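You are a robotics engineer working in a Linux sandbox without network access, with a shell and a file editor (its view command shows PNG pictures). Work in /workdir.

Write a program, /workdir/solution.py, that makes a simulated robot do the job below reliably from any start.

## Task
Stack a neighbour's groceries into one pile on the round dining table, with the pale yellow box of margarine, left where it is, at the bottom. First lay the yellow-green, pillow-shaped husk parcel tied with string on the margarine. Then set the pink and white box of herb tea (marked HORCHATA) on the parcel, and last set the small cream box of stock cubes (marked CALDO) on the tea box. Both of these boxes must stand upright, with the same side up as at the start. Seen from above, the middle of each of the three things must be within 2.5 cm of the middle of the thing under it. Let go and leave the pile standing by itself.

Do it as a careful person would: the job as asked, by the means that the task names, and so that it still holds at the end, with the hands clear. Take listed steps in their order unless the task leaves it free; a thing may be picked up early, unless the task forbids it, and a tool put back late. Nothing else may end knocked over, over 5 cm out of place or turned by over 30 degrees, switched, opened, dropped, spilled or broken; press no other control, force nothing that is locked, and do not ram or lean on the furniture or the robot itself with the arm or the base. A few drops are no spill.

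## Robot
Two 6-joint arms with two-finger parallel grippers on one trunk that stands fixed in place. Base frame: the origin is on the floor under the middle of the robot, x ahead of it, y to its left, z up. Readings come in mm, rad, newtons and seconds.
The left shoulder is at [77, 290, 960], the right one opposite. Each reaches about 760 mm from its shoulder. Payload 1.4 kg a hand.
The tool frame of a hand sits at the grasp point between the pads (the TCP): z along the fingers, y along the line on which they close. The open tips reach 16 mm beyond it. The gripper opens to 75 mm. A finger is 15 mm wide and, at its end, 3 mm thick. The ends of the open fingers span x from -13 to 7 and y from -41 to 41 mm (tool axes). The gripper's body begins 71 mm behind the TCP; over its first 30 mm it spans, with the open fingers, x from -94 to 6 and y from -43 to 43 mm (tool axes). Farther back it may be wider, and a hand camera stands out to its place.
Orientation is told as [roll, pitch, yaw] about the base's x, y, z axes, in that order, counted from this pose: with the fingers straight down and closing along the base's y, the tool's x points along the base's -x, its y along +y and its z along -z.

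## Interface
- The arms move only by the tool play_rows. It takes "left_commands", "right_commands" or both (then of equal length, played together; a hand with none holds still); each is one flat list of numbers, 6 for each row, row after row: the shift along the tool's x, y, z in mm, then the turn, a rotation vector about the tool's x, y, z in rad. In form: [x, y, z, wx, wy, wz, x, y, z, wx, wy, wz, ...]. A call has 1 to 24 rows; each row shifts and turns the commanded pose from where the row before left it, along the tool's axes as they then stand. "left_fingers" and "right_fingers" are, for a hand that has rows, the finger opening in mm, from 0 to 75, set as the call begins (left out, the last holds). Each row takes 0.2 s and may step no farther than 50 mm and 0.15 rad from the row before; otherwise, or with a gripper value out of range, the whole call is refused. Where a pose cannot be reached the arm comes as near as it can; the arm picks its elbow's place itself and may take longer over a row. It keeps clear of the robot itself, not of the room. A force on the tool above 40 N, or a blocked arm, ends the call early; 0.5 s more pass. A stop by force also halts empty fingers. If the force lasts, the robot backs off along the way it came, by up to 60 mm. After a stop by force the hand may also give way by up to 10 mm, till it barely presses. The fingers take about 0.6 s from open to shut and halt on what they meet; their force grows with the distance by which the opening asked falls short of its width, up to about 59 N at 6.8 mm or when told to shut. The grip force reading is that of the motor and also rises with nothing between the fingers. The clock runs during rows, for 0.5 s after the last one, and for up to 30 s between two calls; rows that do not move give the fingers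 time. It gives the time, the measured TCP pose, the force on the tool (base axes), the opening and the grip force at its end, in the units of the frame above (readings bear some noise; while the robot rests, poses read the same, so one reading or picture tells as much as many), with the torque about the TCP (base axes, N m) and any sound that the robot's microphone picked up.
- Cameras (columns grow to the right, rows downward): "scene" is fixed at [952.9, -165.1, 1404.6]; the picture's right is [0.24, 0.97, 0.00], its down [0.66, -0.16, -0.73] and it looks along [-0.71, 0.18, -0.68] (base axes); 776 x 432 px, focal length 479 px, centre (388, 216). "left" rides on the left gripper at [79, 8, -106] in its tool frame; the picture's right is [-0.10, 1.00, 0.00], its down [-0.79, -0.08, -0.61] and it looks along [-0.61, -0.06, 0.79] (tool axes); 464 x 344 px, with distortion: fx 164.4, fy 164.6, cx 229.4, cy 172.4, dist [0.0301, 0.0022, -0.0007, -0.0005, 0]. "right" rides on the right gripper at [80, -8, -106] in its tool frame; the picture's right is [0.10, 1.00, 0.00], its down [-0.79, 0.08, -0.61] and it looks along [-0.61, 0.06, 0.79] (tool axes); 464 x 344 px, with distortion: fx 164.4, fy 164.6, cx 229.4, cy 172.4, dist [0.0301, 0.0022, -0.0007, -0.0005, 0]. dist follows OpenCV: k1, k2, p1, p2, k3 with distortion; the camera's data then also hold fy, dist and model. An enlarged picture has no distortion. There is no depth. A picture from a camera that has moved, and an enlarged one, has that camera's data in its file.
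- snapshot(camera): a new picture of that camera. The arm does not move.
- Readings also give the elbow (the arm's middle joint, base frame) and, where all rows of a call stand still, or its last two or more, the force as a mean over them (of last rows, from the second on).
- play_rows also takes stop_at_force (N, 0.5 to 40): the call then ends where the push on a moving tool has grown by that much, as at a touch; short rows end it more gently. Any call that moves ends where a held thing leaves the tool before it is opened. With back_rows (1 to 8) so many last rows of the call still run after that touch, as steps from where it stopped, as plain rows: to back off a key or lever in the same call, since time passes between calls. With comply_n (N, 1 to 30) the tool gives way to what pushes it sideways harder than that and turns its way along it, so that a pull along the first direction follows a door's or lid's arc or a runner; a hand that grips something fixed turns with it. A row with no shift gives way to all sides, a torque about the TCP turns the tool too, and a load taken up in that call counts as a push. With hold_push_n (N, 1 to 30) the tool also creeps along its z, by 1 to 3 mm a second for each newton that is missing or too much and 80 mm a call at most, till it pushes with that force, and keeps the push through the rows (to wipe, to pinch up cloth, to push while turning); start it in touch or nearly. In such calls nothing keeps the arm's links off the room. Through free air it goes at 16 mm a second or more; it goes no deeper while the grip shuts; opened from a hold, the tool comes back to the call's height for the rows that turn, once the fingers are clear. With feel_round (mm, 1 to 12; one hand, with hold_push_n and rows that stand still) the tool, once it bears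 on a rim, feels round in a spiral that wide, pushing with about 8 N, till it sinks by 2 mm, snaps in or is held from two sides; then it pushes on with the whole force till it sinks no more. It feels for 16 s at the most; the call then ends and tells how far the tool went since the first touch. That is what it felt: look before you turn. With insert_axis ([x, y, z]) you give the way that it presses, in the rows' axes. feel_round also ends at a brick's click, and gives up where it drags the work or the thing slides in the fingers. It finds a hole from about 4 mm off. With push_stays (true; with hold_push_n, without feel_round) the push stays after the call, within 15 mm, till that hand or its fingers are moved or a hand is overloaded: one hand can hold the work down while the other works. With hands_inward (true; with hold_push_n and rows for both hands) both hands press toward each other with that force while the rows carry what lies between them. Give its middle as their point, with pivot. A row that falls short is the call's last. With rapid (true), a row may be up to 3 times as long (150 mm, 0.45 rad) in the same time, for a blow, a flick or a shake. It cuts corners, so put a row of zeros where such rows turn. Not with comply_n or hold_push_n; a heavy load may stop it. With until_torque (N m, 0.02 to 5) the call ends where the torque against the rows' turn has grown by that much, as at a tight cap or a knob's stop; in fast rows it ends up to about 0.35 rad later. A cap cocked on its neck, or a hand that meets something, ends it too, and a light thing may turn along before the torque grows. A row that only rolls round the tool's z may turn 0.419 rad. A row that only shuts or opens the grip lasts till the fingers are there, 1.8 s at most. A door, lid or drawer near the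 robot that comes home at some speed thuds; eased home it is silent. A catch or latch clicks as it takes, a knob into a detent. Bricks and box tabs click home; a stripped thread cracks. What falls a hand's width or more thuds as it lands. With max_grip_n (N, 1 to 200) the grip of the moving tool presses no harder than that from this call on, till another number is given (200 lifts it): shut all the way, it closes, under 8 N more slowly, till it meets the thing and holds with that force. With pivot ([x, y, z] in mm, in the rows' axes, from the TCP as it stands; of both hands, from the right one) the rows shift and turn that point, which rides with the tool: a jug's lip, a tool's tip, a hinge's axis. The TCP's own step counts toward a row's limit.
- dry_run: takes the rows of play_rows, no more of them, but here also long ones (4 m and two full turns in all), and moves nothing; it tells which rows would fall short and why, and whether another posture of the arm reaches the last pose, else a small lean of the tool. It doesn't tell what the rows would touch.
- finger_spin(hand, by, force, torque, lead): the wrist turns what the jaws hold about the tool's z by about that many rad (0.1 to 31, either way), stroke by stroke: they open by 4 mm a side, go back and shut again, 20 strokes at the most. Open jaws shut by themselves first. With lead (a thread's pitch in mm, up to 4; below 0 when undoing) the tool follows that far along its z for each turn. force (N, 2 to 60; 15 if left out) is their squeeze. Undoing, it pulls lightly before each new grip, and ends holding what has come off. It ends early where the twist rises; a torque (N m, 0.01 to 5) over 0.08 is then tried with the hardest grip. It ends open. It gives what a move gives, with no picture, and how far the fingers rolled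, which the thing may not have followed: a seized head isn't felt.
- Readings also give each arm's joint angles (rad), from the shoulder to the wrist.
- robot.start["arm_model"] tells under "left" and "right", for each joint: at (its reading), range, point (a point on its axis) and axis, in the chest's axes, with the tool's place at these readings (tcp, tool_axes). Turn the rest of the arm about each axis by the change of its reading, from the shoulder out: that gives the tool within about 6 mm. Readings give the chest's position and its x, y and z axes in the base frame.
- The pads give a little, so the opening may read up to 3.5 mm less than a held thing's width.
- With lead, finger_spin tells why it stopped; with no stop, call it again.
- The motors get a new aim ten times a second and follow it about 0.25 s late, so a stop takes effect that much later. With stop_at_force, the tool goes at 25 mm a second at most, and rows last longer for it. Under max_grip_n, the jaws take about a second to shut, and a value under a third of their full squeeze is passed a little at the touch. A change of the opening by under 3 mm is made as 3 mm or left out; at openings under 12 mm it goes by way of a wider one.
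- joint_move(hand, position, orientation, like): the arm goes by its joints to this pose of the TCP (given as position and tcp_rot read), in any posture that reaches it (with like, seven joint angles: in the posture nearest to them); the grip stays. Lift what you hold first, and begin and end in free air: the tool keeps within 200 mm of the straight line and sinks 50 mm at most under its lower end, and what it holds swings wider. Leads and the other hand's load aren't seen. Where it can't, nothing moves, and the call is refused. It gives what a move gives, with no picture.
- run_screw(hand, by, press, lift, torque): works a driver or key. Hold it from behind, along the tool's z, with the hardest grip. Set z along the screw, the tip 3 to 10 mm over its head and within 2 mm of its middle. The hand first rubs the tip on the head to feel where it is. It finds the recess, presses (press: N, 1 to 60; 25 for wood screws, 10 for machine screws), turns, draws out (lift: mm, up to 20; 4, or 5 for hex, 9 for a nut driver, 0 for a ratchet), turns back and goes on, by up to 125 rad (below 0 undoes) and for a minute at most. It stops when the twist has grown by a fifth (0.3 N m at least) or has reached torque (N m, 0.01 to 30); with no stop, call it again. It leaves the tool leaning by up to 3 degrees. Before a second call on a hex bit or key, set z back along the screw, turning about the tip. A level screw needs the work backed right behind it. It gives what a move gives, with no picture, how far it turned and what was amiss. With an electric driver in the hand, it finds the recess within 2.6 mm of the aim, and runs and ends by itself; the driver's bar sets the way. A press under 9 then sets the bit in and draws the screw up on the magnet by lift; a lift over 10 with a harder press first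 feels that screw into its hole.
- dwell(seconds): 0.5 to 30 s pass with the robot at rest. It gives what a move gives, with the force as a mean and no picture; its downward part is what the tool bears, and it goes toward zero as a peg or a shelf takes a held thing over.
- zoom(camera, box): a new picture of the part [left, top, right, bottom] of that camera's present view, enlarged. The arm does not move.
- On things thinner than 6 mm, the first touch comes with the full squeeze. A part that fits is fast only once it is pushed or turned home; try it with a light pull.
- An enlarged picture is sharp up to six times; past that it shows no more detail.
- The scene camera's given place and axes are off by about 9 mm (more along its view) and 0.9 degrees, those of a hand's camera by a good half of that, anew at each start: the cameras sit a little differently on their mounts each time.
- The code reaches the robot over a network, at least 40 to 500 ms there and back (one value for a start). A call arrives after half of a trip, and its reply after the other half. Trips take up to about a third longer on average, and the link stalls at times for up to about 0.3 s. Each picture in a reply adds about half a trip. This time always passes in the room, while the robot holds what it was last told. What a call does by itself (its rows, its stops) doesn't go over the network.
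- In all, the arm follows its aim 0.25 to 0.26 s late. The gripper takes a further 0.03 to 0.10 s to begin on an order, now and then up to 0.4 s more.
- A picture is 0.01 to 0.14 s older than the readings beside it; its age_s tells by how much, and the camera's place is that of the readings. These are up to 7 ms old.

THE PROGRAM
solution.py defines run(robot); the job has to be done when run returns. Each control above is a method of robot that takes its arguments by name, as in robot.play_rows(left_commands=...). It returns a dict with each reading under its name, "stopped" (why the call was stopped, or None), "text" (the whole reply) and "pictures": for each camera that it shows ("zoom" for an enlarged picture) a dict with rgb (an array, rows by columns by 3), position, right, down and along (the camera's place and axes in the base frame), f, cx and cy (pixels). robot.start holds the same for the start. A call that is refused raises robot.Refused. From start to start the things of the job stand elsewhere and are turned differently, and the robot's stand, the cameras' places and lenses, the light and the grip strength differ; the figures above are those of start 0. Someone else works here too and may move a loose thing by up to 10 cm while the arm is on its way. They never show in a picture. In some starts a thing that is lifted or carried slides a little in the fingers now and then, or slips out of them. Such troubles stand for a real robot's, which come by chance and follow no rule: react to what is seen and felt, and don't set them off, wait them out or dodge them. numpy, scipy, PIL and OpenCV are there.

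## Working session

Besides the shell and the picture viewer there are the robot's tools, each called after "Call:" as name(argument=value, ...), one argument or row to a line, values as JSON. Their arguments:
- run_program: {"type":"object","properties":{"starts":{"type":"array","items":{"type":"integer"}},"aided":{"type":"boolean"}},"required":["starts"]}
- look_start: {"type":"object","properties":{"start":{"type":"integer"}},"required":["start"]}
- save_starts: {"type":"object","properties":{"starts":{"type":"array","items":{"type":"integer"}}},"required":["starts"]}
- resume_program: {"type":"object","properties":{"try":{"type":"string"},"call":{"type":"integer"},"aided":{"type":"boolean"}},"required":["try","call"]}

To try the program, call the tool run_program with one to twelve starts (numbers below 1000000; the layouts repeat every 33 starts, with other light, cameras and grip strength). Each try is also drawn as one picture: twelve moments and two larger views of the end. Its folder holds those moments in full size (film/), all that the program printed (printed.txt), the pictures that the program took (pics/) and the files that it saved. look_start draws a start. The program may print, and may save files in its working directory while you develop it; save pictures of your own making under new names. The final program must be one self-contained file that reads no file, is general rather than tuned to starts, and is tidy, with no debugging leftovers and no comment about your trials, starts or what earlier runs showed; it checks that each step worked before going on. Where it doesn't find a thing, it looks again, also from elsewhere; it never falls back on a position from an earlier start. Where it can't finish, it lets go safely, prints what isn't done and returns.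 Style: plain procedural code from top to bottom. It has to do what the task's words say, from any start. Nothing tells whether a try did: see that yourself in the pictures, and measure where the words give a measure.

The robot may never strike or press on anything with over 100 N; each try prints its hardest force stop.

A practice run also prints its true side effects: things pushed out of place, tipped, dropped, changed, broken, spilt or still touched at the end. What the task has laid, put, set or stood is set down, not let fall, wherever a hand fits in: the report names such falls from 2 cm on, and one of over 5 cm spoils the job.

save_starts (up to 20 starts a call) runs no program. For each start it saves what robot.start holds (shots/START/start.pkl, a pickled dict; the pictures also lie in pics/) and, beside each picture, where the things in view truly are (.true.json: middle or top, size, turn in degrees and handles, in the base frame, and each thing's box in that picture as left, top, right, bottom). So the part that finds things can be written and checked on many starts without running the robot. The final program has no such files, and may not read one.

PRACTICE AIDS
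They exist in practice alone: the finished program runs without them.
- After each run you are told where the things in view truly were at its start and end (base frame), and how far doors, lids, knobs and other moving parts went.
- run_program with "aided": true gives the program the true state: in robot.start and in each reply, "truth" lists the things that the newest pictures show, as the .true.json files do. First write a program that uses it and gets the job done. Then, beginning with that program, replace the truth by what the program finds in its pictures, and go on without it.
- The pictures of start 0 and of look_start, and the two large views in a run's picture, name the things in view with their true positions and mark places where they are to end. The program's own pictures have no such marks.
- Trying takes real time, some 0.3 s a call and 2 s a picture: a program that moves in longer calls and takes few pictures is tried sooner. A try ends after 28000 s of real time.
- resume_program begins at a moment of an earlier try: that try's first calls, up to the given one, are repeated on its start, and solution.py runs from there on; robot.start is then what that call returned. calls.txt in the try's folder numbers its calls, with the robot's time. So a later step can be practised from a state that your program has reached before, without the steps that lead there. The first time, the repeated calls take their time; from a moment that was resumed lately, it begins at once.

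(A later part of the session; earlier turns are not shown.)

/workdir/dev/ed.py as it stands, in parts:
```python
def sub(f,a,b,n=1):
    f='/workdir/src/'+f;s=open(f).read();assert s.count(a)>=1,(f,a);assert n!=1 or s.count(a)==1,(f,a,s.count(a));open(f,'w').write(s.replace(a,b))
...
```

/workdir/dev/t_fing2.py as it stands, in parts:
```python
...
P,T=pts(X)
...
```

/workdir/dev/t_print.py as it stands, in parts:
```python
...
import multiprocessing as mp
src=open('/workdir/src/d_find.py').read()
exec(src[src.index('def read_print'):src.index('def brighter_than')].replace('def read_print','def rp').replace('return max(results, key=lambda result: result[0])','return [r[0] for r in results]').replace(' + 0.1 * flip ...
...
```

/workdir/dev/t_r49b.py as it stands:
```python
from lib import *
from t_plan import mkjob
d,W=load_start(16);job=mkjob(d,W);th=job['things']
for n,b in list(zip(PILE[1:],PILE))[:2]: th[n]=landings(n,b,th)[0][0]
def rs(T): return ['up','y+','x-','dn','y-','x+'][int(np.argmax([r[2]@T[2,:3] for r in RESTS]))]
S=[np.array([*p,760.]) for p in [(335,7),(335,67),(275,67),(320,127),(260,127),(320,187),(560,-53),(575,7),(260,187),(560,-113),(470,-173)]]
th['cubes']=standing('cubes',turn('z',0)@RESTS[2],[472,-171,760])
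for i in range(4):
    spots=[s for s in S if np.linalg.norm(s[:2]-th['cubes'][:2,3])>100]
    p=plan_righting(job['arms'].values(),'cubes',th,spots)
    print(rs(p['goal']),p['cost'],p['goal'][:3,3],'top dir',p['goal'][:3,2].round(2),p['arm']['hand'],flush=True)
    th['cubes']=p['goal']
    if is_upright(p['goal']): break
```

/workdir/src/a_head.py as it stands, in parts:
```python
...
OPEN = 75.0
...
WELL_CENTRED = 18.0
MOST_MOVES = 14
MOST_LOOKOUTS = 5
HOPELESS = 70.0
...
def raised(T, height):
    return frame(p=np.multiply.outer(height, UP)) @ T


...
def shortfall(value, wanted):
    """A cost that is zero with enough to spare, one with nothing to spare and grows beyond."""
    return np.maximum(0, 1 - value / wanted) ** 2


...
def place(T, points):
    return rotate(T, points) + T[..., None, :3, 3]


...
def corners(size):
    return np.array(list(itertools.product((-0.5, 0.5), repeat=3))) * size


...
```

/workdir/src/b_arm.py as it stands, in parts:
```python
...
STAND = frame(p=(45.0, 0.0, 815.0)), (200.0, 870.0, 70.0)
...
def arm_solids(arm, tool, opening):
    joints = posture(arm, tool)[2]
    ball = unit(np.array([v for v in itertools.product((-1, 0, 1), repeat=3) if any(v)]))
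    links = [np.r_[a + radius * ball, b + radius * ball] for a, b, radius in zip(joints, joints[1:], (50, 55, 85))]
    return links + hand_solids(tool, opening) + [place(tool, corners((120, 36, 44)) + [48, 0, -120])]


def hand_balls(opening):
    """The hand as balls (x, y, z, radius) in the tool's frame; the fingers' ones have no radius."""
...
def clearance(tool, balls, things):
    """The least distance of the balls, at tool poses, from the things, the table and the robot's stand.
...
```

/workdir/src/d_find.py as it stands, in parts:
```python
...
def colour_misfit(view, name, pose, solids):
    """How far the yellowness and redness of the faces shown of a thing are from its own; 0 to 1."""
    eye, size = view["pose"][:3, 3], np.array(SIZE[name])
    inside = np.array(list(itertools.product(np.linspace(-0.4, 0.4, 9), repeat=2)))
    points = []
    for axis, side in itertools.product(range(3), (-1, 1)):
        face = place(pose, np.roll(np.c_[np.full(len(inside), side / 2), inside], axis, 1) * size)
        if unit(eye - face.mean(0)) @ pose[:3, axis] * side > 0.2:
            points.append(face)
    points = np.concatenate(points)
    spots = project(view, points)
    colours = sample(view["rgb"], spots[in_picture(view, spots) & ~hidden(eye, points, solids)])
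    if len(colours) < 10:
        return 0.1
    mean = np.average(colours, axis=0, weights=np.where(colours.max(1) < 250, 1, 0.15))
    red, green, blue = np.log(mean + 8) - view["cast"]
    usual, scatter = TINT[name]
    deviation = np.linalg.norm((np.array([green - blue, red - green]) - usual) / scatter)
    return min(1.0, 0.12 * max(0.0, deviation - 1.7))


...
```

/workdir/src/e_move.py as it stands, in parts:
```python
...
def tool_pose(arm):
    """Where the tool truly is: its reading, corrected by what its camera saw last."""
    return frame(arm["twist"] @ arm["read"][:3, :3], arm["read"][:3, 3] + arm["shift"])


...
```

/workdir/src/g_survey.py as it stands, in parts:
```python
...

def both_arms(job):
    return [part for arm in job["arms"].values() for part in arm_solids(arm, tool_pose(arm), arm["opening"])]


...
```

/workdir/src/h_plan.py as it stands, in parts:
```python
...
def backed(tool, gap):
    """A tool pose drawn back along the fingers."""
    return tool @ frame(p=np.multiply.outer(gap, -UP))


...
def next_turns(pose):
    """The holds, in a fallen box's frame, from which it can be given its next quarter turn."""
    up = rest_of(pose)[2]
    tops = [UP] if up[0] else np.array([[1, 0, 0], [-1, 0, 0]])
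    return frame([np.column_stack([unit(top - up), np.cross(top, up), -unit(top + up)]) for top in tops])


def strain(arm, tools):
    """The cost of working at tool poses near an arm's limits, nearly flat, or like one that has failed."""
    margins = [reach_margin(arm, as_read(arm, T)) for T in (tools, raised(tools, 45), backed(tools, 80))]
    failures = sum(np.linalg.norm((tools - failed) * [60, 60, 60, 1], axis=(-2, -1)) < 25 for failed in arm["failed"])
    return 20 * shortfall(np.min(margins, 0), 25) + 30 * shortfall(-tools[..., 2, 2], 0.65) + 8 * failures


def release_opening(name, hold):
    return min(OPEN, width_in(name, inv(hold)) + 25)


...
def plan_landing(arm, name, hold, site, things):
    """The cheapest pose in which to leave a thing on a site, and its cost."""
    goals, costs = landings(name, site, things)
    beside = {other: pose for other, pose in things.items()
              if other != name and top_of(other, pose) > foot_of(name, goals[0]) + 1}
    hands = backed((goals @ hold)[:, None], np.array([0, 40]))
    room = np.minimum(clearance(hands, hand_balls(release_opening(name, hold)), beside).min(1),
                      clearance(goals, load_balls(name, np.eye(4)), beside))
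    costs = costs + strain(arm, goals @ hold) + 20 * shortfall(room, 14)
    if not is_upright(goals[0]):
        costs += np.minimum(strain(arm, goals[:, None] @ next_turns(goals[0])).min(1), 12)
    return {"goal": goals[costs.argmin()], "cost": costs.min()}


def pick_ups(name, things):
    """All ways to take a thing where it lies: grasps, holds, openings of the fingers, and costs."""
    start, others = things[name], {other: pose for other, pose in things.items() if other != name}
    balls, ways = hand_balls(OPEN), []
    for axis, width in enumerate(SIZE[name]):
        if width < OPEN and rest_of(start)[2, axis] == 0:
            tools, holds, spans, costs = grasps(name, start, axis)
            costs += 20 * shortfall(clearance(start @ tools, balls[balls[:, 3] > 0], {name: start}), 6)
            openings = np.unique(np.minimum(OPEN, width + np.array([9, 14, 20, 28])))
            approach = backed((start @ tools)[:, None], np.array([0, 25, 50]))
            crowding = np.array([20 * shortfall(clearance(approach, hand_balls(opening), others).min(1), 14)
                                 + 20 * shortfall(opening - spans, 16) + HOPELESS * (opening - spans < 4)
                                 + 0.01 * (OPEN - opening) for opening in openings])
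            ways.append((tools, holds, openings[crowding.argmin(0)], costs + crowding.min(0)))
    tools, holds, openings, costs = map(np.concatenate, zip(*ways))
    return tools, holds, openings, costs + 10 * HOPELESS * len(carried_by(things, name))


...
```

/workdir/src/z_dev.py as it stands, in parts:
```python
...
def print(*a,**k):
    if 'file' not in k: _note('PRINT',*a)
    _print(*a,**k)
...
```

```bash
cd /workdir; grep -vE "follow|rows|route" runs/019_start93/dev.txt | cut -c1-250 | head -60; cat dev/sh.py; ls runs/019_start93/dev_* | head -30; cat dev/t_survey.py dev/ds.py
```

```text
[1]    truth p[235.0, -385.0]z760.0y-90.0t0 m[277.0, -303.0]z760.0y-168.0t0 t[282.0, 38.0]z760.0y-90.0t0 c[292.0, -197.0]z760.0y-90.0t0
[1] search parcel 4.7s
[1] search margarine 0.60 [ 257. -321.  782.] 0.21 [314. 484. 782.] 5.5s
[1] search tea 0.50 [298. 456. 795.] 0.48 [281. 460. 795.] 6.7s
[1] search tea 0.45 [439. 223. 790.]Y+ 0.43 [303. 475. 790.]Y+ 7.2s
[1] search tea 0.50 [299. 455. 820.]X- 0.48 [269. 436. 820.]X- 7.9s
[1] search cubes 0.49 [494. 256. 785.] 6.7s
[1] search cubes 0.65 [ 381. -217.  775.]Y+ 6.5s
[1] search cubes 0.46 [295. 455. 795.]X- 0.43 [295. 476. 795.]X- 6.4s
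[2]    truth p[235.0, -385.0]z760.0y-90.0t0 m[277.0, -303.0]z760.0y-168.0t0 t[282.0, 38.0]z760.0y-90.0t0 c[292.0, -197.0]z760.0y-90.0t0
[2] search parcel 0.23 [ 283. -303.  774.] 4.5s
[2] search margarine 0.57 [ 255. -322.  782.] 0.25 [311. 480. 782.] 6.4s
[2] search tea 0.50 [298. 456. 795.] 0.48 [290. 440. 795.] 7.3s
[2] search tea 0.44 [440. 223. 790.]Y+ 6.9s
[2] search tea 0.50 [290. 440. 820.]X- 0.49 [272. 441. 820.]X- 6.1s
[2] search cubes 0.50 [494. 256. 785.] 5.0s
[2] search cubes 0.65 [ 381. -217.  775.]Y+ 0.37 [ 240. -339.  820.]Y+ 4.7s
[2] search cubes 0.45 [295. 456. 795.]X- 0.43 [281. 449. 795.]X- 5.5s
[3]    truth p[235.0, -385.0]z760.0y-90.0t0 m[277.0, -303.0]z760.0y-168.0t0 t[282.0, 38.0]z760.0y-90.0t0 c[292.0, -197.0]z760.0y-90.0t0
[3] SCENE m[ 258.8 -319.7  782.5]12~1.5 0.3s
[4]    truth p[235.0, -385.0]z760.0y-90.0t0 m[277.0, -303.0]z760.0y-168.0t0 t[282.0, 38.0]z760.0y-90.0t0 c[292.0, -197.0]z760.0y-90.0t0
[4] search parcel -0.05 [ 231. -331.  819.] -0.24 [ 248. -328.  819.] 5.1s
[4] search tea 0.69 [266.  25. 795.] 0.50 [293. 496. 795.] 8.2s
[4] search tea 0.62 [276.  33. 790.]Y+ 0.42 [401. 325. 790.]Y+ 8.1s
[4] search tea 0.53 [312. 495. 820.]X- 0.48 [293. 497. 820.]X- 8.4s
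[4] search cubes 0.67 [ 378. -203.  785.] 0.66 [522. -92. 785.] 6.0s
[4] search cubes 0.64 [ 386. -212.  775.]Y+ 0.39 [ 243. -337.  820.]Y+ 6.6s
[4] search cubes 0.68 [ 369. -224.  795.]X- 0.60 [559. 291. 795.]X- 7.4s
[5]    truth p[235.0, -385.0]z760.0y-90.0t0 m[277.0, -303.0]z760.0y-168.0t0 t[282.0, 38.0]z760.0y-90.0t0 c[292.0, -197.0]z760.0y-90.0t0
[5] SCENE m[ 258.8 -319.6  782.5]12~1.5 t[264.4  22.2 795. ]90~1.5/0.47 c[ 378.8 -203.   785. ]38DN~1.5/0.02 0.9s
[8]    truth p[235.0, -385.0]z760.0y-90.0t0 m[277.0, -303.0]z760.0y-168.0t0 t[282.0, 38.0]z760.0y-90.0t0 c[292.0, -197.0]z760.0y-90.0t0
[8] SCENE m[ 258.8 -319.6  782.5]12~1.5 t[264.2  22.1 795. ]90~1.5/0.80 c[ 378.9 -202.9  785. ]38DN~1.5/0.25 0.8s
[9]    truth p[235.0, -385.0]z760.0y-90.0t0 m[277.0, -303.0]z760.0y-168.0t0 t[282.0, 38.0]z760.0y-90.0t0 c[292.0, -197.0]z760.0y-90.0t0
[9] search parcel -0.04 [ 231. -331.  819.] -0.23 [ 248. -327.  819.] 5.1s
[10]    truth p[235.0, -385.0]z760.0y-90.0t0 m[277.0, -303.0]z760.0y-168.0t0 t[282.0, 38.0]z760.0y-90.0t0 c[292.0, -197.0]z760.0y-90.0t0
[10] search parcel -0.11 [ 232. -331.  819.] -0.21 [ 249. -327.  819.] 3.0s
[11]    truth p[235.0, -385.0]z760.0y-90.0t0 m[277.0, -303.0]z760.0y-168.0t0 t[282.0, 38.0]z760.0y-90.0t0 c[292.0, -197.0]z760.0y-90.0t0
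[11] search parcel -0.03 [ 231. -331.  819.] -0.21 [ 248. -327.  819.] 4.6s
[13]    truth p[235.0, -385.0]z760.0y-90.0t0 m[277.0, -303.0]z760.0y-168.0t0 t[282.0, 38.0]z760.0y-90.0t0 c[292.0, -197.0]z760.0y-90.0t0
[13] FIX r 14 chg [-14.5 -21.4  -6. ] [-4.1  0.3  3.3] shift [-14.5 -21.4  -6. ] [-4.1  0.3  3.3] t0.89 c0.08 1.8s
[14]    truth p[235.0, -385.0]z760.0y-90.0t0 m[277.0, -303.0]z760.0y-168.0t0 t[282.0, 38.0]z760.0y-90.0t0 c[292.0, -197.0]z760.0y-90.0t0
[14] search parcel 3.3s
[15]    truth p[235.0, -385.0]z760.0y-90.0t0 m[277.0, -303.0]z760.0y-168.0t0 t[282.0, 38.0]z760.0y-90.0t0 c[292.0, -197.0]z760.0y-90.0t0
[15] SCENE m[ 258.9 -319.6  782.5]12~1.5 t[264.1  22.1 795. ]89~1.5/0.80 c[ 378.9 -202.9  785. ]38DN~1.5/0.47 0.6s
[16]    truth p[235.0, -385.0]z760.0y-90.0t0 m[277.0, -303.0]z760.0y-168.0t0 t[282.0, 38.0]z760.0y-90.0t0 c[292.0, -197.0]z760.0y-90.0t0
[16] search parcel -0.09 [ 231. -331.  819.] -0.27 [ 248. -327.  819.] 7.0s
[17]    truth p[235.0, -385.0]z760.0y-90.0t0 m[277.0, -303.0]z760.0y-168.0t0 t[282.0, 38.0]z760.0y-90.0t0 c[292.0, -197.0]z760.0y-90.0t0
[17] search parcel 0.09 [ 392. -208.  824.] -0.11 [ 232. -331.  819.] 4.3s
[18]    truth p[235.0, -385.0]z760.0y-90.0t0 m[277.0, -303.0]z760.0y-168.0t0 t[282.0, 38.0]z760.0y-90.0t0 c[292.0, -197.0]z760.0y-90.0t0
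[18] search parcel -0.10 [ 231. -331.  819.] -0.28 [ 248. -327.  819.] 5.9s
[21]    truth p[235.0, -385.0]z760.0y-90.0t0 m[277.0, -303.0]z760.0y-168.0t0 t[282.0, 38.0]z760.0y-90.0t0 c[292.0, -197.0]z760.0y-90.0t0
[21] FIX l 14 chg [-16.2 -10.4  -5.8] [ 1.5  0.9 -0. ] shift [-16.2 -10.4  -5.8] [ 1.5  0.9 -0. ] m0.70 t0.96 c0.02 2.3s
[22]    truth p[235.0, -385.0]z760.0y-90.0t0 m[277.0, -303.0]z760.0y-168.0t0 t[282.0, 38.0]z760.0y-90.0t0 c[292.0, -197.0]z760.0y-90.0t0
[22] search parcel 0.82 [ 216. -407.  774.] 0.77 [ 214. -408.  774.] 3.2s
[23]    truth p[235.0, -385.0]z760.0y-90.0t0 m[277.0, -303.0]z760.0y-168.0t0 t[282.0, 38.0]z760.0y-90.0t0 c[292.0, -197.0]z760.0y-90.0t0
[23] FIX l 4 chg [-0.2 -0.  -0.2] [-0. -0. -0.] shift [-16.4 -10.4  -5.9] [ 1.5  0.9 -0.1] m0.70 t0.91 c0.23 p0.87 0.4s
[24]    truth p[235.0, -385.0]z760.0y-90.0t0 m[277.0, -303.0]z760.0y-168.0t0 t[282.0, 38.0]z760.0y-90.0t0 c[292.0, -197.0]z760.0y-90.0t0
[24] SCENE m[ 258.6 -319.7  782.5]12~1.5 t[263.9  22.  795. ]89~1.5/0.80 c[ 378.6 -203.   785. ]38DN~1.5/0.65 p[ 216.7 -405.5  774. ]0~1.5 0.7s
[26]    truth p[235.0, -385.0]z760.0y-90.0t0 m[277.0, -303.0]z760.0y-168.0t0 t[282.0, 38.0]z760.0y-90.0t0 c[292.0, -197.0]z760.0y-90.0t0
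[26] spots [146.   5.] [146.  65.] [146. 125.] [116. -55.] [86.  5.] [146. 185.] [86. 65.] [  86. -115.] [ 86. 125.] [ 56. -55.] 3.8s
import sys,glob,cv2,numpy as np
# sh.py run start:call[,call...] ...   -> dev/v.png
run=sys.argv[1];ims=[]
for a in sys.argv[2:]:
    s,cs=a.split(':')
    for c in cs.split(','):
        f=sorted(glob.glob(f'/workdir/runs/{int(run):03d}_start{s}/dev_{int(c):03d}_*.jpg'))[-1]
        im=cv2.resize(cv2.imread(f),(696,516),interpolation=cv2.INTER_AREA);cv2.putText(im,s,(5,25),0,.8,(0,255,255),2);ims.append(im)
n=3 if len(ims)>4 else 2
while len(ims)%n: ims.append(ims[0]*0)
cv2.imwrite('/workdir/dev/v.png',np.vstack([np.hstack(ims[i:i+n]) for i in range(0,len(ims),n)]))
runs/019_start93/dev_003_001.jpg
runs/019_start93/dev_005_002.jpg
runs/019_start93/dev_008_003.jpg
runs/019_start93/dev_013_004.jpg
runs/019_start93/dev_015_005.jpg
runs/019_start93/dev_021_006.jpg
runs/019_start93/dev_023_007.jpg
runs/019_start93/dev_024_008.jpg
runs/019_start93/dev_027_009.jpg
runs/019_start93/dev_032_010.jpg
runs/019_start93/dev_034_011.jpg
runs/019_start93/dev_037_012.jpg
runs/019_start93/dev_039_013.jpg
from lib import *
from t_plan import mkarms
import multiprocessing as mp
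def fakezoom(p,box):
    l,t,r,b=box;k=min(776/(r-l),776/(b-t),6);im=cv2.resize(np.asarray(p['rgb'])[t:b,l:r],None,fx=k,fy=k,interpolation=cv2.INTER_CUBIC)
    return dict(p,rgb=im,f=p['f']*k,cx=(p['cx']-l)*k,cy=(p['cy']-t)*k)
def one(s):
    d,W=load_start(s);Z=None
    if s in DS: L=load_log(s);d=L[0][3];Z=pic(L[1][3])
    class R:
        n=0
        def snapshot(s,camera): return d
        def zoom(s,camera,box):
            R.n+=1
            return {'pictures':{'zoom':Z or fakezoom(d['pictures']['scene'],box)}}
    job=dict(robot=R(),arms=mkarms(d),things={},doubt={},scene=make_view(d['pictures']['scene']),scene_error=np.eye(4),scene_set=False,top_seen={},lost={},checked=set(),refuted=[],handled={},floor=grid(WORK_AREA,520,4));t=time.time()
    scan_scene(job);T=job['things'];o=f'{s:2d}{"z" if Z else " "} n{R.n} '
    E=np.array([(T[k]-W[k])[:2,3] for k in T]);P=np.array([W[k][:2,3] for k in T]);P-=P.mean(0);m=E.mean(0)
    a=(P[:,0]*E[:,1]-P[:,1]*E[:,0]).sum()/(P**2).sum();res=E-m-a*P[:,::-1]*[-1,1]
    o+=f'common {m} {np.degrees(a):4.1f} '+' '.join(f'{k[0]} {np.linalg.norm(r):.1f}/{(yaw_of(T[k])-yaw_of(W[k])-np.degrees(a)+90)%180-90:.1f}' for k,r in zip(T,res))+''.join(' MISS '+k for k in PILE if k not in T)+''.join(' TIPPED '+k for k in T if not is_upright(T[k]))+''.join(' UNSURE '+k for k in T if job['doubt'][k]>SURE)
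    v=scene_view(job);c,Rr=find_table(v,T,covered_by(v,both_arms(job)));im=canvas(v,1);dots(im,v,c+Rr*turn('z',np.arange(0,360,2.)[:,None])[:,:,0],(0,0,255),1)
    cv2.putText(im,str(s),(5,25),0,.8,(0,255,255),2)
    return o+f' table {c[:2]} {time.time()-t:.0f}s',cv2.resize(im,None,fx=.5,fy=.5,interpolation=cv2.INTER_AREA)
if __name__=='__main__':
    ims=[]
    for o,im in mp.Pool(2).imap(one,[int(x) for x in sys.argv[1:]] or STARTS): print(o,flush=True);ims.append(im)
    sheet(ims,5)
# dataset helper: scene pictures of logged runs with truth and arm solids
from lib import *
def full_truth(L):
    return {NAMES[t['name']]:t for t in L if t['name'] in NAMES}
def replay(run,s):
    R=pickle.load(open(f'/workdir/runs/{run:03d}_start{s}/log.pkl','rb'));start=R[0][2]
    job={'arms':{h:arm_geometry(start,h) for h in HANDS},'things':{},'doubt':{},'scene':make_view(start['pictures']['scene'])}
    take_readings(job,start)
    for h,a in job['arms'].items():
        v=make_view(start['pictures'][h]);a.update(hand=h,holds=None,twist=np.eye(3),shift=np.zeros(3),nominal=inv(a['read'])@v['pose'],view=v,failed=[])
    tr=full_truth(start['truth'])
    for i,(k,kw,r) in enumerate(R):
        if k=='play_rows': take_readings(job,r)
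        if r.get('truth'): tr.update(full_truth(r['truth']))
        if k in('zoom','snapshot'): yield i,job,k if k=='zoom' else kw['camera'],pic(r),dict(tr)
RUNS=sorted((int(f.split('/')[3][:3]),int(f.split('start')[1].split('/')[0])) for f in glob.glob('/workdir/runs/0*_start*/log.pkl') if int(f.split('/')[3][:3]) in (8,9,10,12))
```

```bash
cd /workdir; python dev/sh.py 019 93:3,5,13,21,23,27
```

```text
(no output)
```

View /workdir/dev/v.png

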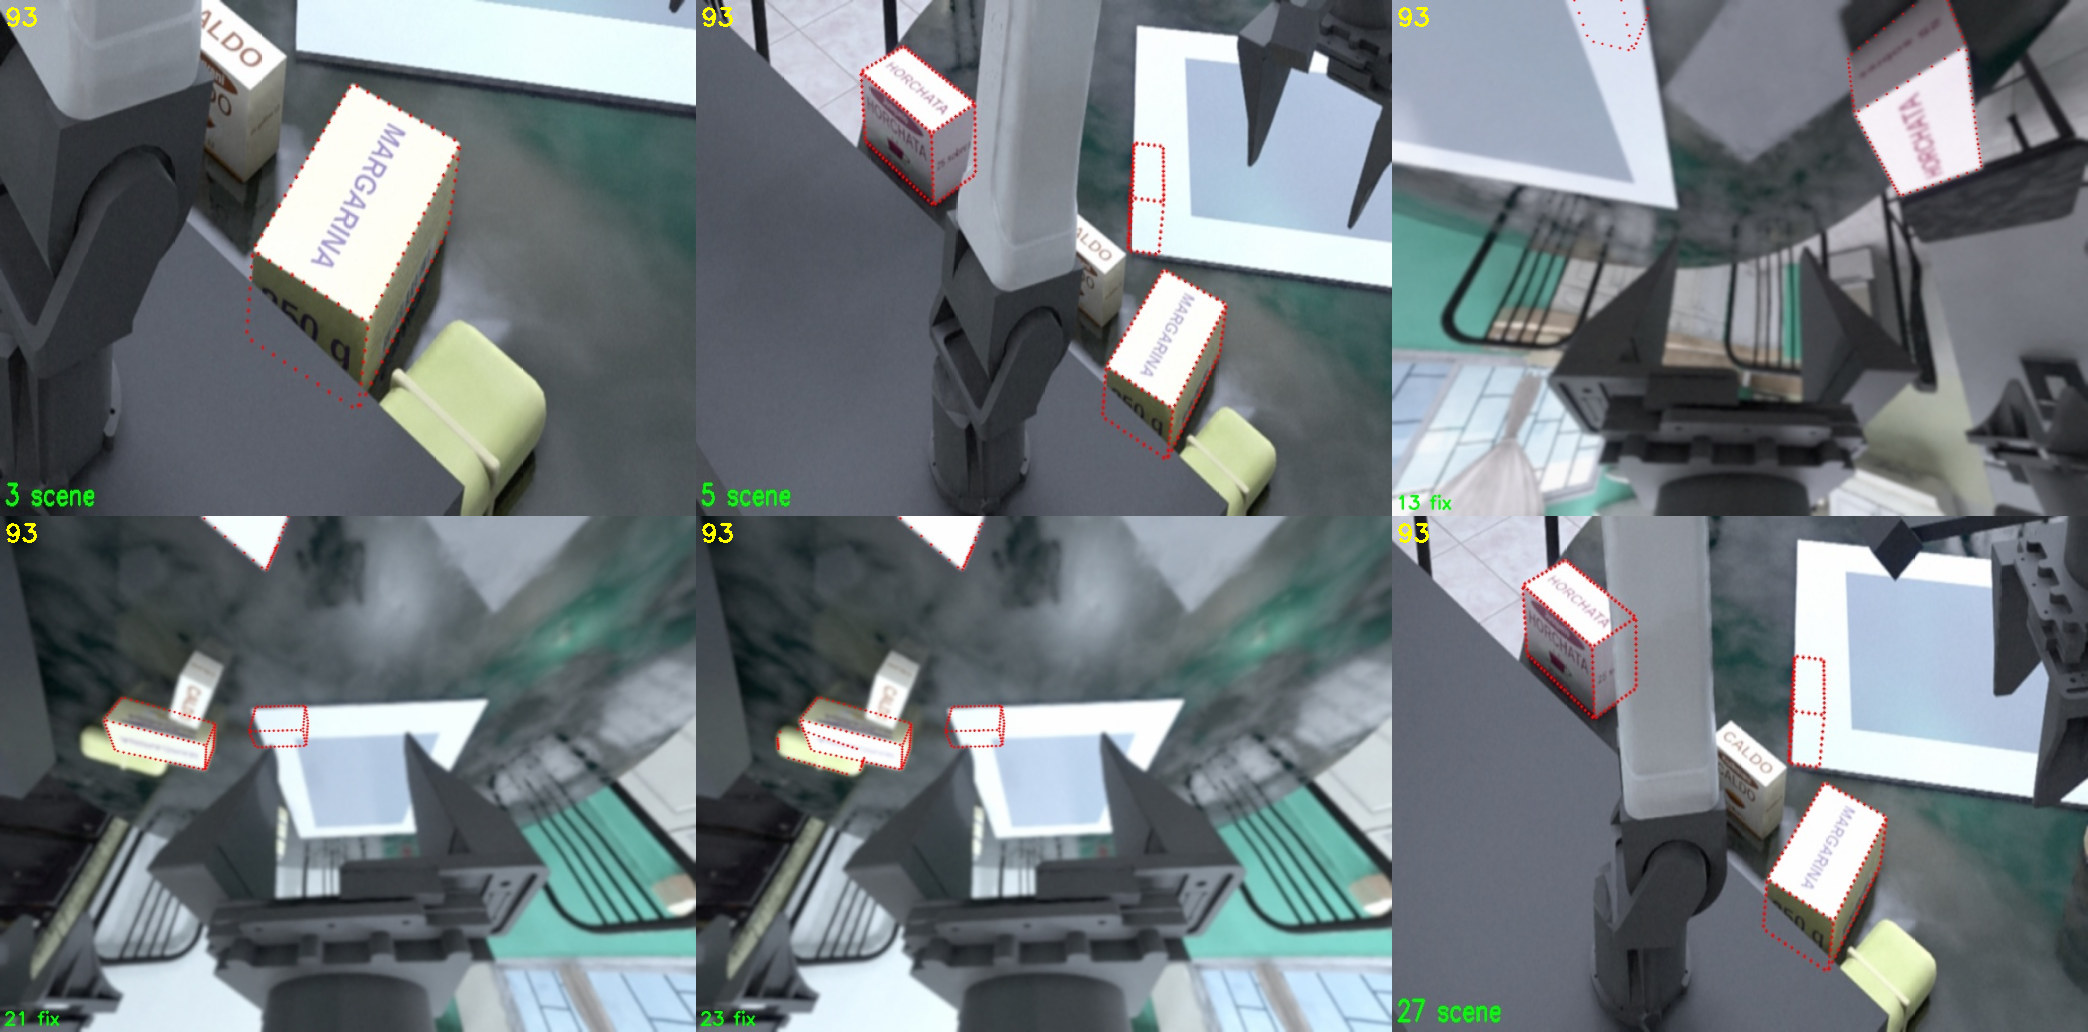

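```bash
cd /workdir; python - <<'E'
import cv2,numpy as np,glob
fs=sorted(glob.glob('runs/019_start93/pics/000_*.png'))
print(fs[:5], sorted(glob.glob('runs/019_start93/pics/*'))[:10])
import pickle
R=pickle.load(open('runs/019_start93/log.pkl','rb'));P=R[0][2]['pictures']
a=np.asarray(P['scene']['rgb'])[:,:,::-1];h=np.hstack([np.asarray(P[k]['rgb'])[:,:,::-1] for k in('left','right')])
a=cv2.resize(a,None,fx=h.shape[1]/a.shape[1],fy=h.shape[1]/a.shape[1])
cv2.imwrite('dev/v2.png',cv2.resize(np.vstack([a,h]),None,fx=1.4,fy=1.4))
E
```

```text
['runs/019_start93/pics/000_left.png', 'runs/019_start93/pics/000_right.png', 'runs/019_start93/pics/000_scene.png'] ['runs/019_start93/pics/000_left.json', 'runs/019_start93/pics/000_left.png', 'runs/019_start93/pics/000_right.json', 'runs/019_start93/pics/000_right.png', 'runs/019_start93/pics/000_scene.json', 'runs/019_start93/pics/000_scene.png', 'runs/019_start93/pics/001_scene.json', 'runs/019_start93/pics/001_scene.png', 'runs/019_start93/pics/002_scene.json', 'runs/019_start93/pics/002_scene.png']
```

View /workdir/dev/v2.png

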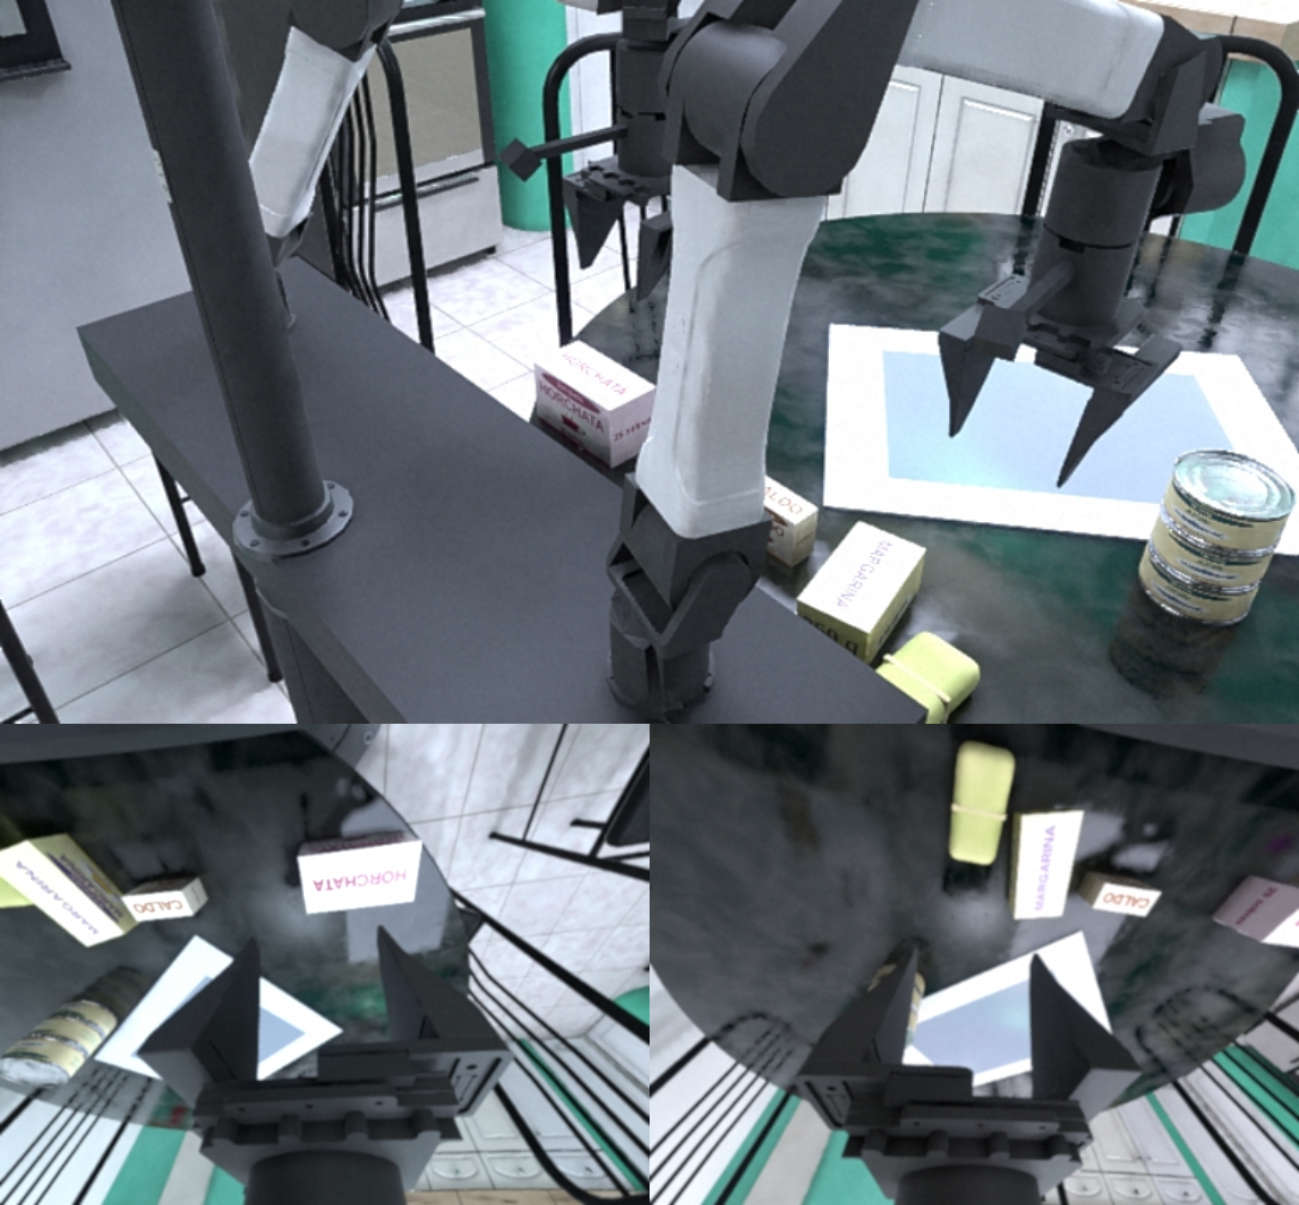

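```bash
cd /workdir; cp -r src dev/src_019; cat dev/ed.py; cd dev; python - <<'E'
from ed import *
sub('a_head.py','MOST_MOVES = 14','MOST_MOVES = 24')
# blown-out faces
sub('d_find.py','''    """How far the yellowness and redness of the faces shown of a thing are from its own; 0 to 1."""''','''    """How far the faces shown of a thing are from its own colour, or are blank white all over; 0 to 1."""''')
sub('d_find.py','''    return min(1.0, 0.12 * max(0.0, deviation - 1.7))''','''    return min(1.0, 0.12 * max(0.0, deviation - 1.7) + 1.5 * max(0.0, (colours.min(1) > 240).mean() - 0.8))''')
# the stand hides things too
sub('g_survey.py','''def both_arms(job):
    return [part for arm in job["arms"].values() for part in arm_solids(arm, tool_pose(arm), arm["opening"])]
''','''def robot_solids(job):
    arms = [part for arm in job["arms"].values() for part in arm_solids(arm, tool_pose(arm), arm["opening"])]
    return arms + [place(STAND[0], corners(STAND[1]))]
''')
import re
p='/workdir/src/g_survey.py';s=open(p).read().replace('both_arms(job)','robot_solids(job)');open(p,'w').write(s)
# next quarter turn must have room
sub('h_plan.py','''def release_opening(name, hold):''','''def crowding(tools, opening, things):
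    """The cost of having little room to bring a hand to tool poses along its fingers."""
    approach = backed(tools[..., None, :, :], np.array([0, 25, 50]))
    return 20 * shortfall(clearance(approach, hand_balls(opening), things).min(-1), 14)


def release_opening(name, hold):''')
sub('h_plan.py','''        costs += np.minimum(strain(arm, goals[:, None] @ next_turns(goals[0])).min(1), 12)
''','''        turns = raised(goals[:, None] @ next_turns(goals[0]), 8)
        costs += np.minimum((strain(arm, turns) + crowding(turns, OPEN, beside)).min(1), 20)
''')
sub('h_plan.py','''            approach = backed((start @ tools)[:, None], np.array([0, 25, 50]))
            crowding = np.array([20 * shortfall(clearance(approach, hand_balls(opening), others).min(1), 14)
                                 + 20 * shortfall(opening - spans, 16) + HOPELESS * (opening - spans < 4)
                                 + 0.01 * (OPEN - opening) for opening in openings])
            ways.append((tools, holds, openings[crowding.argmin(0)], costs + crowding.min(0)))
''','''            squeeze = np.array([crowding(start @ tools, opening, others) + 20 * shortfall(opening - spans, 16)
                                + HOPELESS * (opening - spans < 4) + 0.01 * (OPEN - opening) for opening in openings])
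            ways.append((tools, holds, openings[squeeze.argmin(0)], costs + squeeze.min(0)))
''')
E
sed -i 's/both_arms/robot_solids/g' *.py; cat t_table.py; OMP_NUM_THREADS=1 python t_r49b.py
```

```text
def sub(f,a,b,n=1):
    f='/workdir/src/'+f;s=open(f).read();assert s.count(a)>=1,(f,a);assert n!=1 or s.count(a)==1,(f,a,s.count(a));open(f,'w').write(s.replace(a,b))
def swap(f,start,end,new):
    f='/workdir/src/'+f;s=open(f).read();a=s.index(start);b=s.index(end,a+1) if end else len(s);open(f,'w').write(s[:a]+new+s[b:])
from lib import *
import multiprocessing as mp
D=pickle.load(open('views.pkl','rb'))
def one(k):
    d=D[k];v=make_view(d['pic']);v['pose']=d['err']@v['pose'];o=[]
    for sol in (d['arms'],d['arms']+[place(STAND[0],corners(STAND[1]))]):
        c,R=find_table(v,d['W'],covered_by(v,sol));o.append(f'{c[:2].round()} R{R:.0f}')
    return d['s']%33,d['s'],v['pose'][:3,3].round(),o
if __name__=='__main__':
    for r in sorted(mp.Pool(2).map(one,range(len(D))),key=lambda r:r[:2]): print(*r)
x- 0.0 [335.   7. 795.] top dir [-0.6 -0.8  0. ] right
up 0.8100000000000002 [560. -53. 785.] top dir [0. 0. 1.] right
```

```bash
cd /workdir/dev; export OMP_NUM_THREADS=1; time python t_table.py 2>&1 | cut -c1-130
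```

```text
0 0 [ 943. -159. 1396.] ['[797. 236.] R555', '[797. 236.] R555']
0 33 [1211. -341. 1613.] ['[797. 236.] R555', '[797. 236.] R555']
0 66 [ 922. -450. 1327.] ['[789. 236.] R547', '[789. 236.] R547']
1 34 [ 881.  299. 1371.] ['[700. 208.] R563', '[700. 208.] R563']
1 67 [ 498.  363. 1589.] ['[692. 191.] R547', '[692. 191.] R547']
2 35 [ 896. -152. 1482.] ['[776. 201.] R563', '[776. 201.] R563']
2 68 [ 552. -723. 1418.] ['[760. 201.] R555', '[760. 201.] R555']
3 3 [  63. -673. 1891.] ['[768. 273.] R563', '[768. 273.] R563']
3 36 [ 894.  -40. 1519.] ['[776. 273.] R563', '[776. 273.] R563']
3 69 [ 956. -111. 1412.] ['[760. 272.] R555', '[760. 272.] R555']
4 37 [  17. -710. 1888.] ['[768. 276.] R563', '[768. 276.] R563']
4 70 [ 488. -522. 1620.] ['[760. 276.] R555', '[760. 276.] R555']
5 38 [ 797. -280. 1617.] ['[738. 169.] R563', '[738. 169.] R563']
5 71 [ 501. -669. 1604.] ['[738. 168.] R563', '[738. 168.] R563']
6 39 [ 915. -388. 1405.] ['[760. 273.] R555', '[760. 273.] R555']
6 72 [ 667. -460. 1590.] ['[776. 273.] R563', '[776. 273.] R563']
8 41 [ 906. -312. 1427.] ['[729. 164.] R555', '[729. 164.] R555']
8 74 [ 911. -234. 1451.] ['[745. 172.] R571', '[745. 172.] R571']
9 42 [ 888.  -74. 1508.] ['[764. 270.] R555', '[764. 270.] R555']
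9 75 [ 361. -809. 1827.] ['[772. 271.] R563', '[772. 271.] R563']
10 43 [-166.  265. 1568.] ['[699. 265.] R555', '[699. 265.] R555']
10 76 [ 501. -515. 1559.] ['[699. 273.] R563', '[699. 273.] R563']
11 44 [ 964. -317. 1389.] ['[736. 236.] R563', '[736. 236.] R563']
11 77 [ 981. -318. 1403.] ['[728. 236.] R555', '[728. 236.] R555']
12 12 [ 351.  617. 1350.] ['[762. 196.] R547', '[762. 196.] R547']
12 45 [ 962. -106. 1398.] ['[762. 204.] R555', '[762. 204.] R555']
12 78 [ 476. -501. 1604.] ['[770. 204.] R563', '[770. 204.] R563']
13 46 [ 674. -396. 1593.] ['[772. 210.] R563', '[772. 210.] R563']
14 14 [  98. -842. 1887.] ['[774. 204.] R563', '[774. 204.] R563']
14 47 [ 293. -652. 1594.] ['[774. 204.] R563', '[774. 204.] R563']
15 15 [ 191. -549. 1622.] ['[702. 204.] R563', '[702. 204.] R563']
15 48 [ 691. -278. 1622.] ['[702. 204.] R563', '[702. 204.] R563']
16 49 [ 545. -620. 1511.] ['[730. 232.] R555', '[730. 232.] R555']
17 17 [ 913. -297. 1313.] ['[ 855. -100.] R571', '[ 855. -100.] R571']
17 50 [ 837.  195. 1489.] ['[ 831. -100.] R555', '[ 831. -100.] R555']
17 83 [1063. -153. 1401.] ['[ 863. -100.] R579', '[ 863. -100.] R579']
17 116 [1230.  434. 1514.] ['[847. -92.] R563', '[847. -92.] R563']
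18 18 [ 161. -528. 1611.] ['[735. 236.] R563', '[735. 236.] R563']
18 51 [ 968. -120. 1371.] ['[751. 252.] R579', '[751. 252.] R579']
19 19 [1174. -179. 1686.] ['[705. 276.] R563', '[705. 276.] R563']
19 52 [ 973.   91. 1323.] ['[705. 276.] R563', '[705. 276.] R563']
20 53 [ 813. -479. 1482.] ['[737. 236.] R563', '[737. 236.] R563']
21 54 [   6. -502. 1627.] ['[802. 237.] R563', '[802. 237.] R563']
22 22 [ 566. -414. 1591.] ['[748. 238.] R571', '[748. 238.] R571']
22 55 [ 577. -417. 1531.] ['[748. 238.] R571', '[748. 238.] R571']
23 23 [ 143. -523. 1600.] ['[700. 271.] R563', '[700. 271.] R563']
24 24 [ 500. -605. 1555.] ['[733. 239.] R563', '[733. 239.] R563']
24 57 [ 907. -224. 1502.] ['[741. 240.] R563', '[741. 240.] R563']
25 25 [ 850. -617. 1535.] ['[802. 234.] R555', '[802. 234.] R555']
25 58 [ 789. -531. 1622.] ['[810. 234.] R563', '[810. 234.] R563']
25 91 [  46. -608. 1655.] ['[802. 242.] R563', '[802. 242.] R563']
26 26 [ 837. -406. 1374.] ['[724. 228.] R547', '[724. 228.] R547']
26 59 [ 360. -565. 1571.] ['[732. 244.] R563', '[732. 244.] R563']
26 92 [ 699. -272. 1598.] ['[740. 236.] R563', '[740. 236.] R563']
27 27 [ 784.  -61. 1443.] ['[ 660. -231.] R531', '[ 652. -303.] R571']
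27 93 [-236. -617. 1367.] ['[460. -95.] R563', '[452. -71.] R547']
28 61 [ 434. -578. 1545.] ['[724. 308.] R555', '[724. 308.] R555']
28 94 [ 983.  -62. 1371.] ['[748. 316.] R571', '[748. 316.] R571']
29 29 [ 805.  -61. 1558.] ['[708. 279.] R571', '[724. 279.] R579']
29 62 [ 879. -398. 1345.] ['[692. 271.] R555', '[708. 279.] R571']
29 95 [ 991. -392. 1793.] ['[700. 279.] R563', '[700. 279.] R563']
30 96 [ 504. -677. 1489.] ['[683. 268.] R547', '[683. 268.] R547']
31 64 [ 799. -334. 1501.] ['[726. 310.] R555', '[726. 310.] R555']
32 65 [ 883. -215. 1444.] ['[701. 273.] R563', '[701. 273.] R563']
real	3m22.578s
user	6m12.082s
sys	0m14.197s
```

```bash
cd /workdir/dev; export OMP_NUM_THREADS=1; cat t_cover.py | head -30; python - <<'E'
import pickle
D=pickle.load(open('views.pkl','rb'));print(D[0].keys(), [d['s'] for d in D]); print(D[0]['start'].keys() if 'start' in D[0] else '')
E
```

```text
# planner coverage under 100 mm disturbances
from t_plan import *
def one(s):
    d,W=load_start(s);job=mkjob(d,W);free_spots(job);mid,R=job['table'];A=job['arms'].values();out=[]
    for name in PILE[1:]:
        th=dict(W)
        for lower,b in zip(PILE[1:PILE.index(name)],PILE): th[lower]=landings(lower,b,th)[0][0]
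        for a in range(0,360,30):
            P=frame(p=100*turn('z',a)[:,0])@W[name];oth={k:v for k,v in th.items() if k!=name}
            if gap_between(name,P,oth)<8 or np.linalg.norm((P[:3,3]-mid)[:2])>R-45: continue
            T={**th,name:P};holds,_,op,c=pick_ups(name,T)
            take=min((c+strain(arm,P@holds)).min() for arm in A)
            out.append((s,name,a,take,c.min(),P))
    return out
if __name__=='__main__':
    R=[r for o in mp.Pool(2).imap(one,STARTS) for r in o];pickle.dump(R,open('cover.pkl','wb'))
    t=np.array([r[3] for r in R]);print(len(R),[(k,(t>k).sum()) for k in (10,20,35,50,70)])
    for r in R:
        if r[3]>40: print(r[0],r[1],r[2],'take %.0f crowd %.0f'%r[3:5],r[5][:2,3],'%.0f'%yaw_of(r[5]))
dict_keys(['run', 's', 'pic', 'zoom', 'err', 'W', 'arms', 'start', 'fit']) [0, 3, 12, 14, 15, 17, 18, 22, 25, 27, 29, 19, 23, 24, 26, 34, 35, 36, 37, 38, 39, 41, 42, 44, 50, 53, 64, 45, 47, 54, 55, 57, 58, 59, 61, 62, 65, 33, 43, 46, 48, 49, 51, 52, 66, 67, 68, 69, 70, 71, 72, 74, 75, 76, 77, 78, 83, 91, 92, 93, 94, 95, 96, 116]
dict_keys(['stopped', 'text', 'clock', 'left_position', 'left_tcp_rot', 'left_ft_force', 'left_moment', 'left_gripper_width', 'left_finger_force', 'left_joint angles', 'left_elbow', 'right_position', 'right_tcp_rot', 'right_ft_force', 'right_moment', 'right_gripper_width', 'right_finger_force', 'right_joint angles', 'right_elbow', 'chest position', 'chest axes', 'pictures', 'arm_model'])
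```

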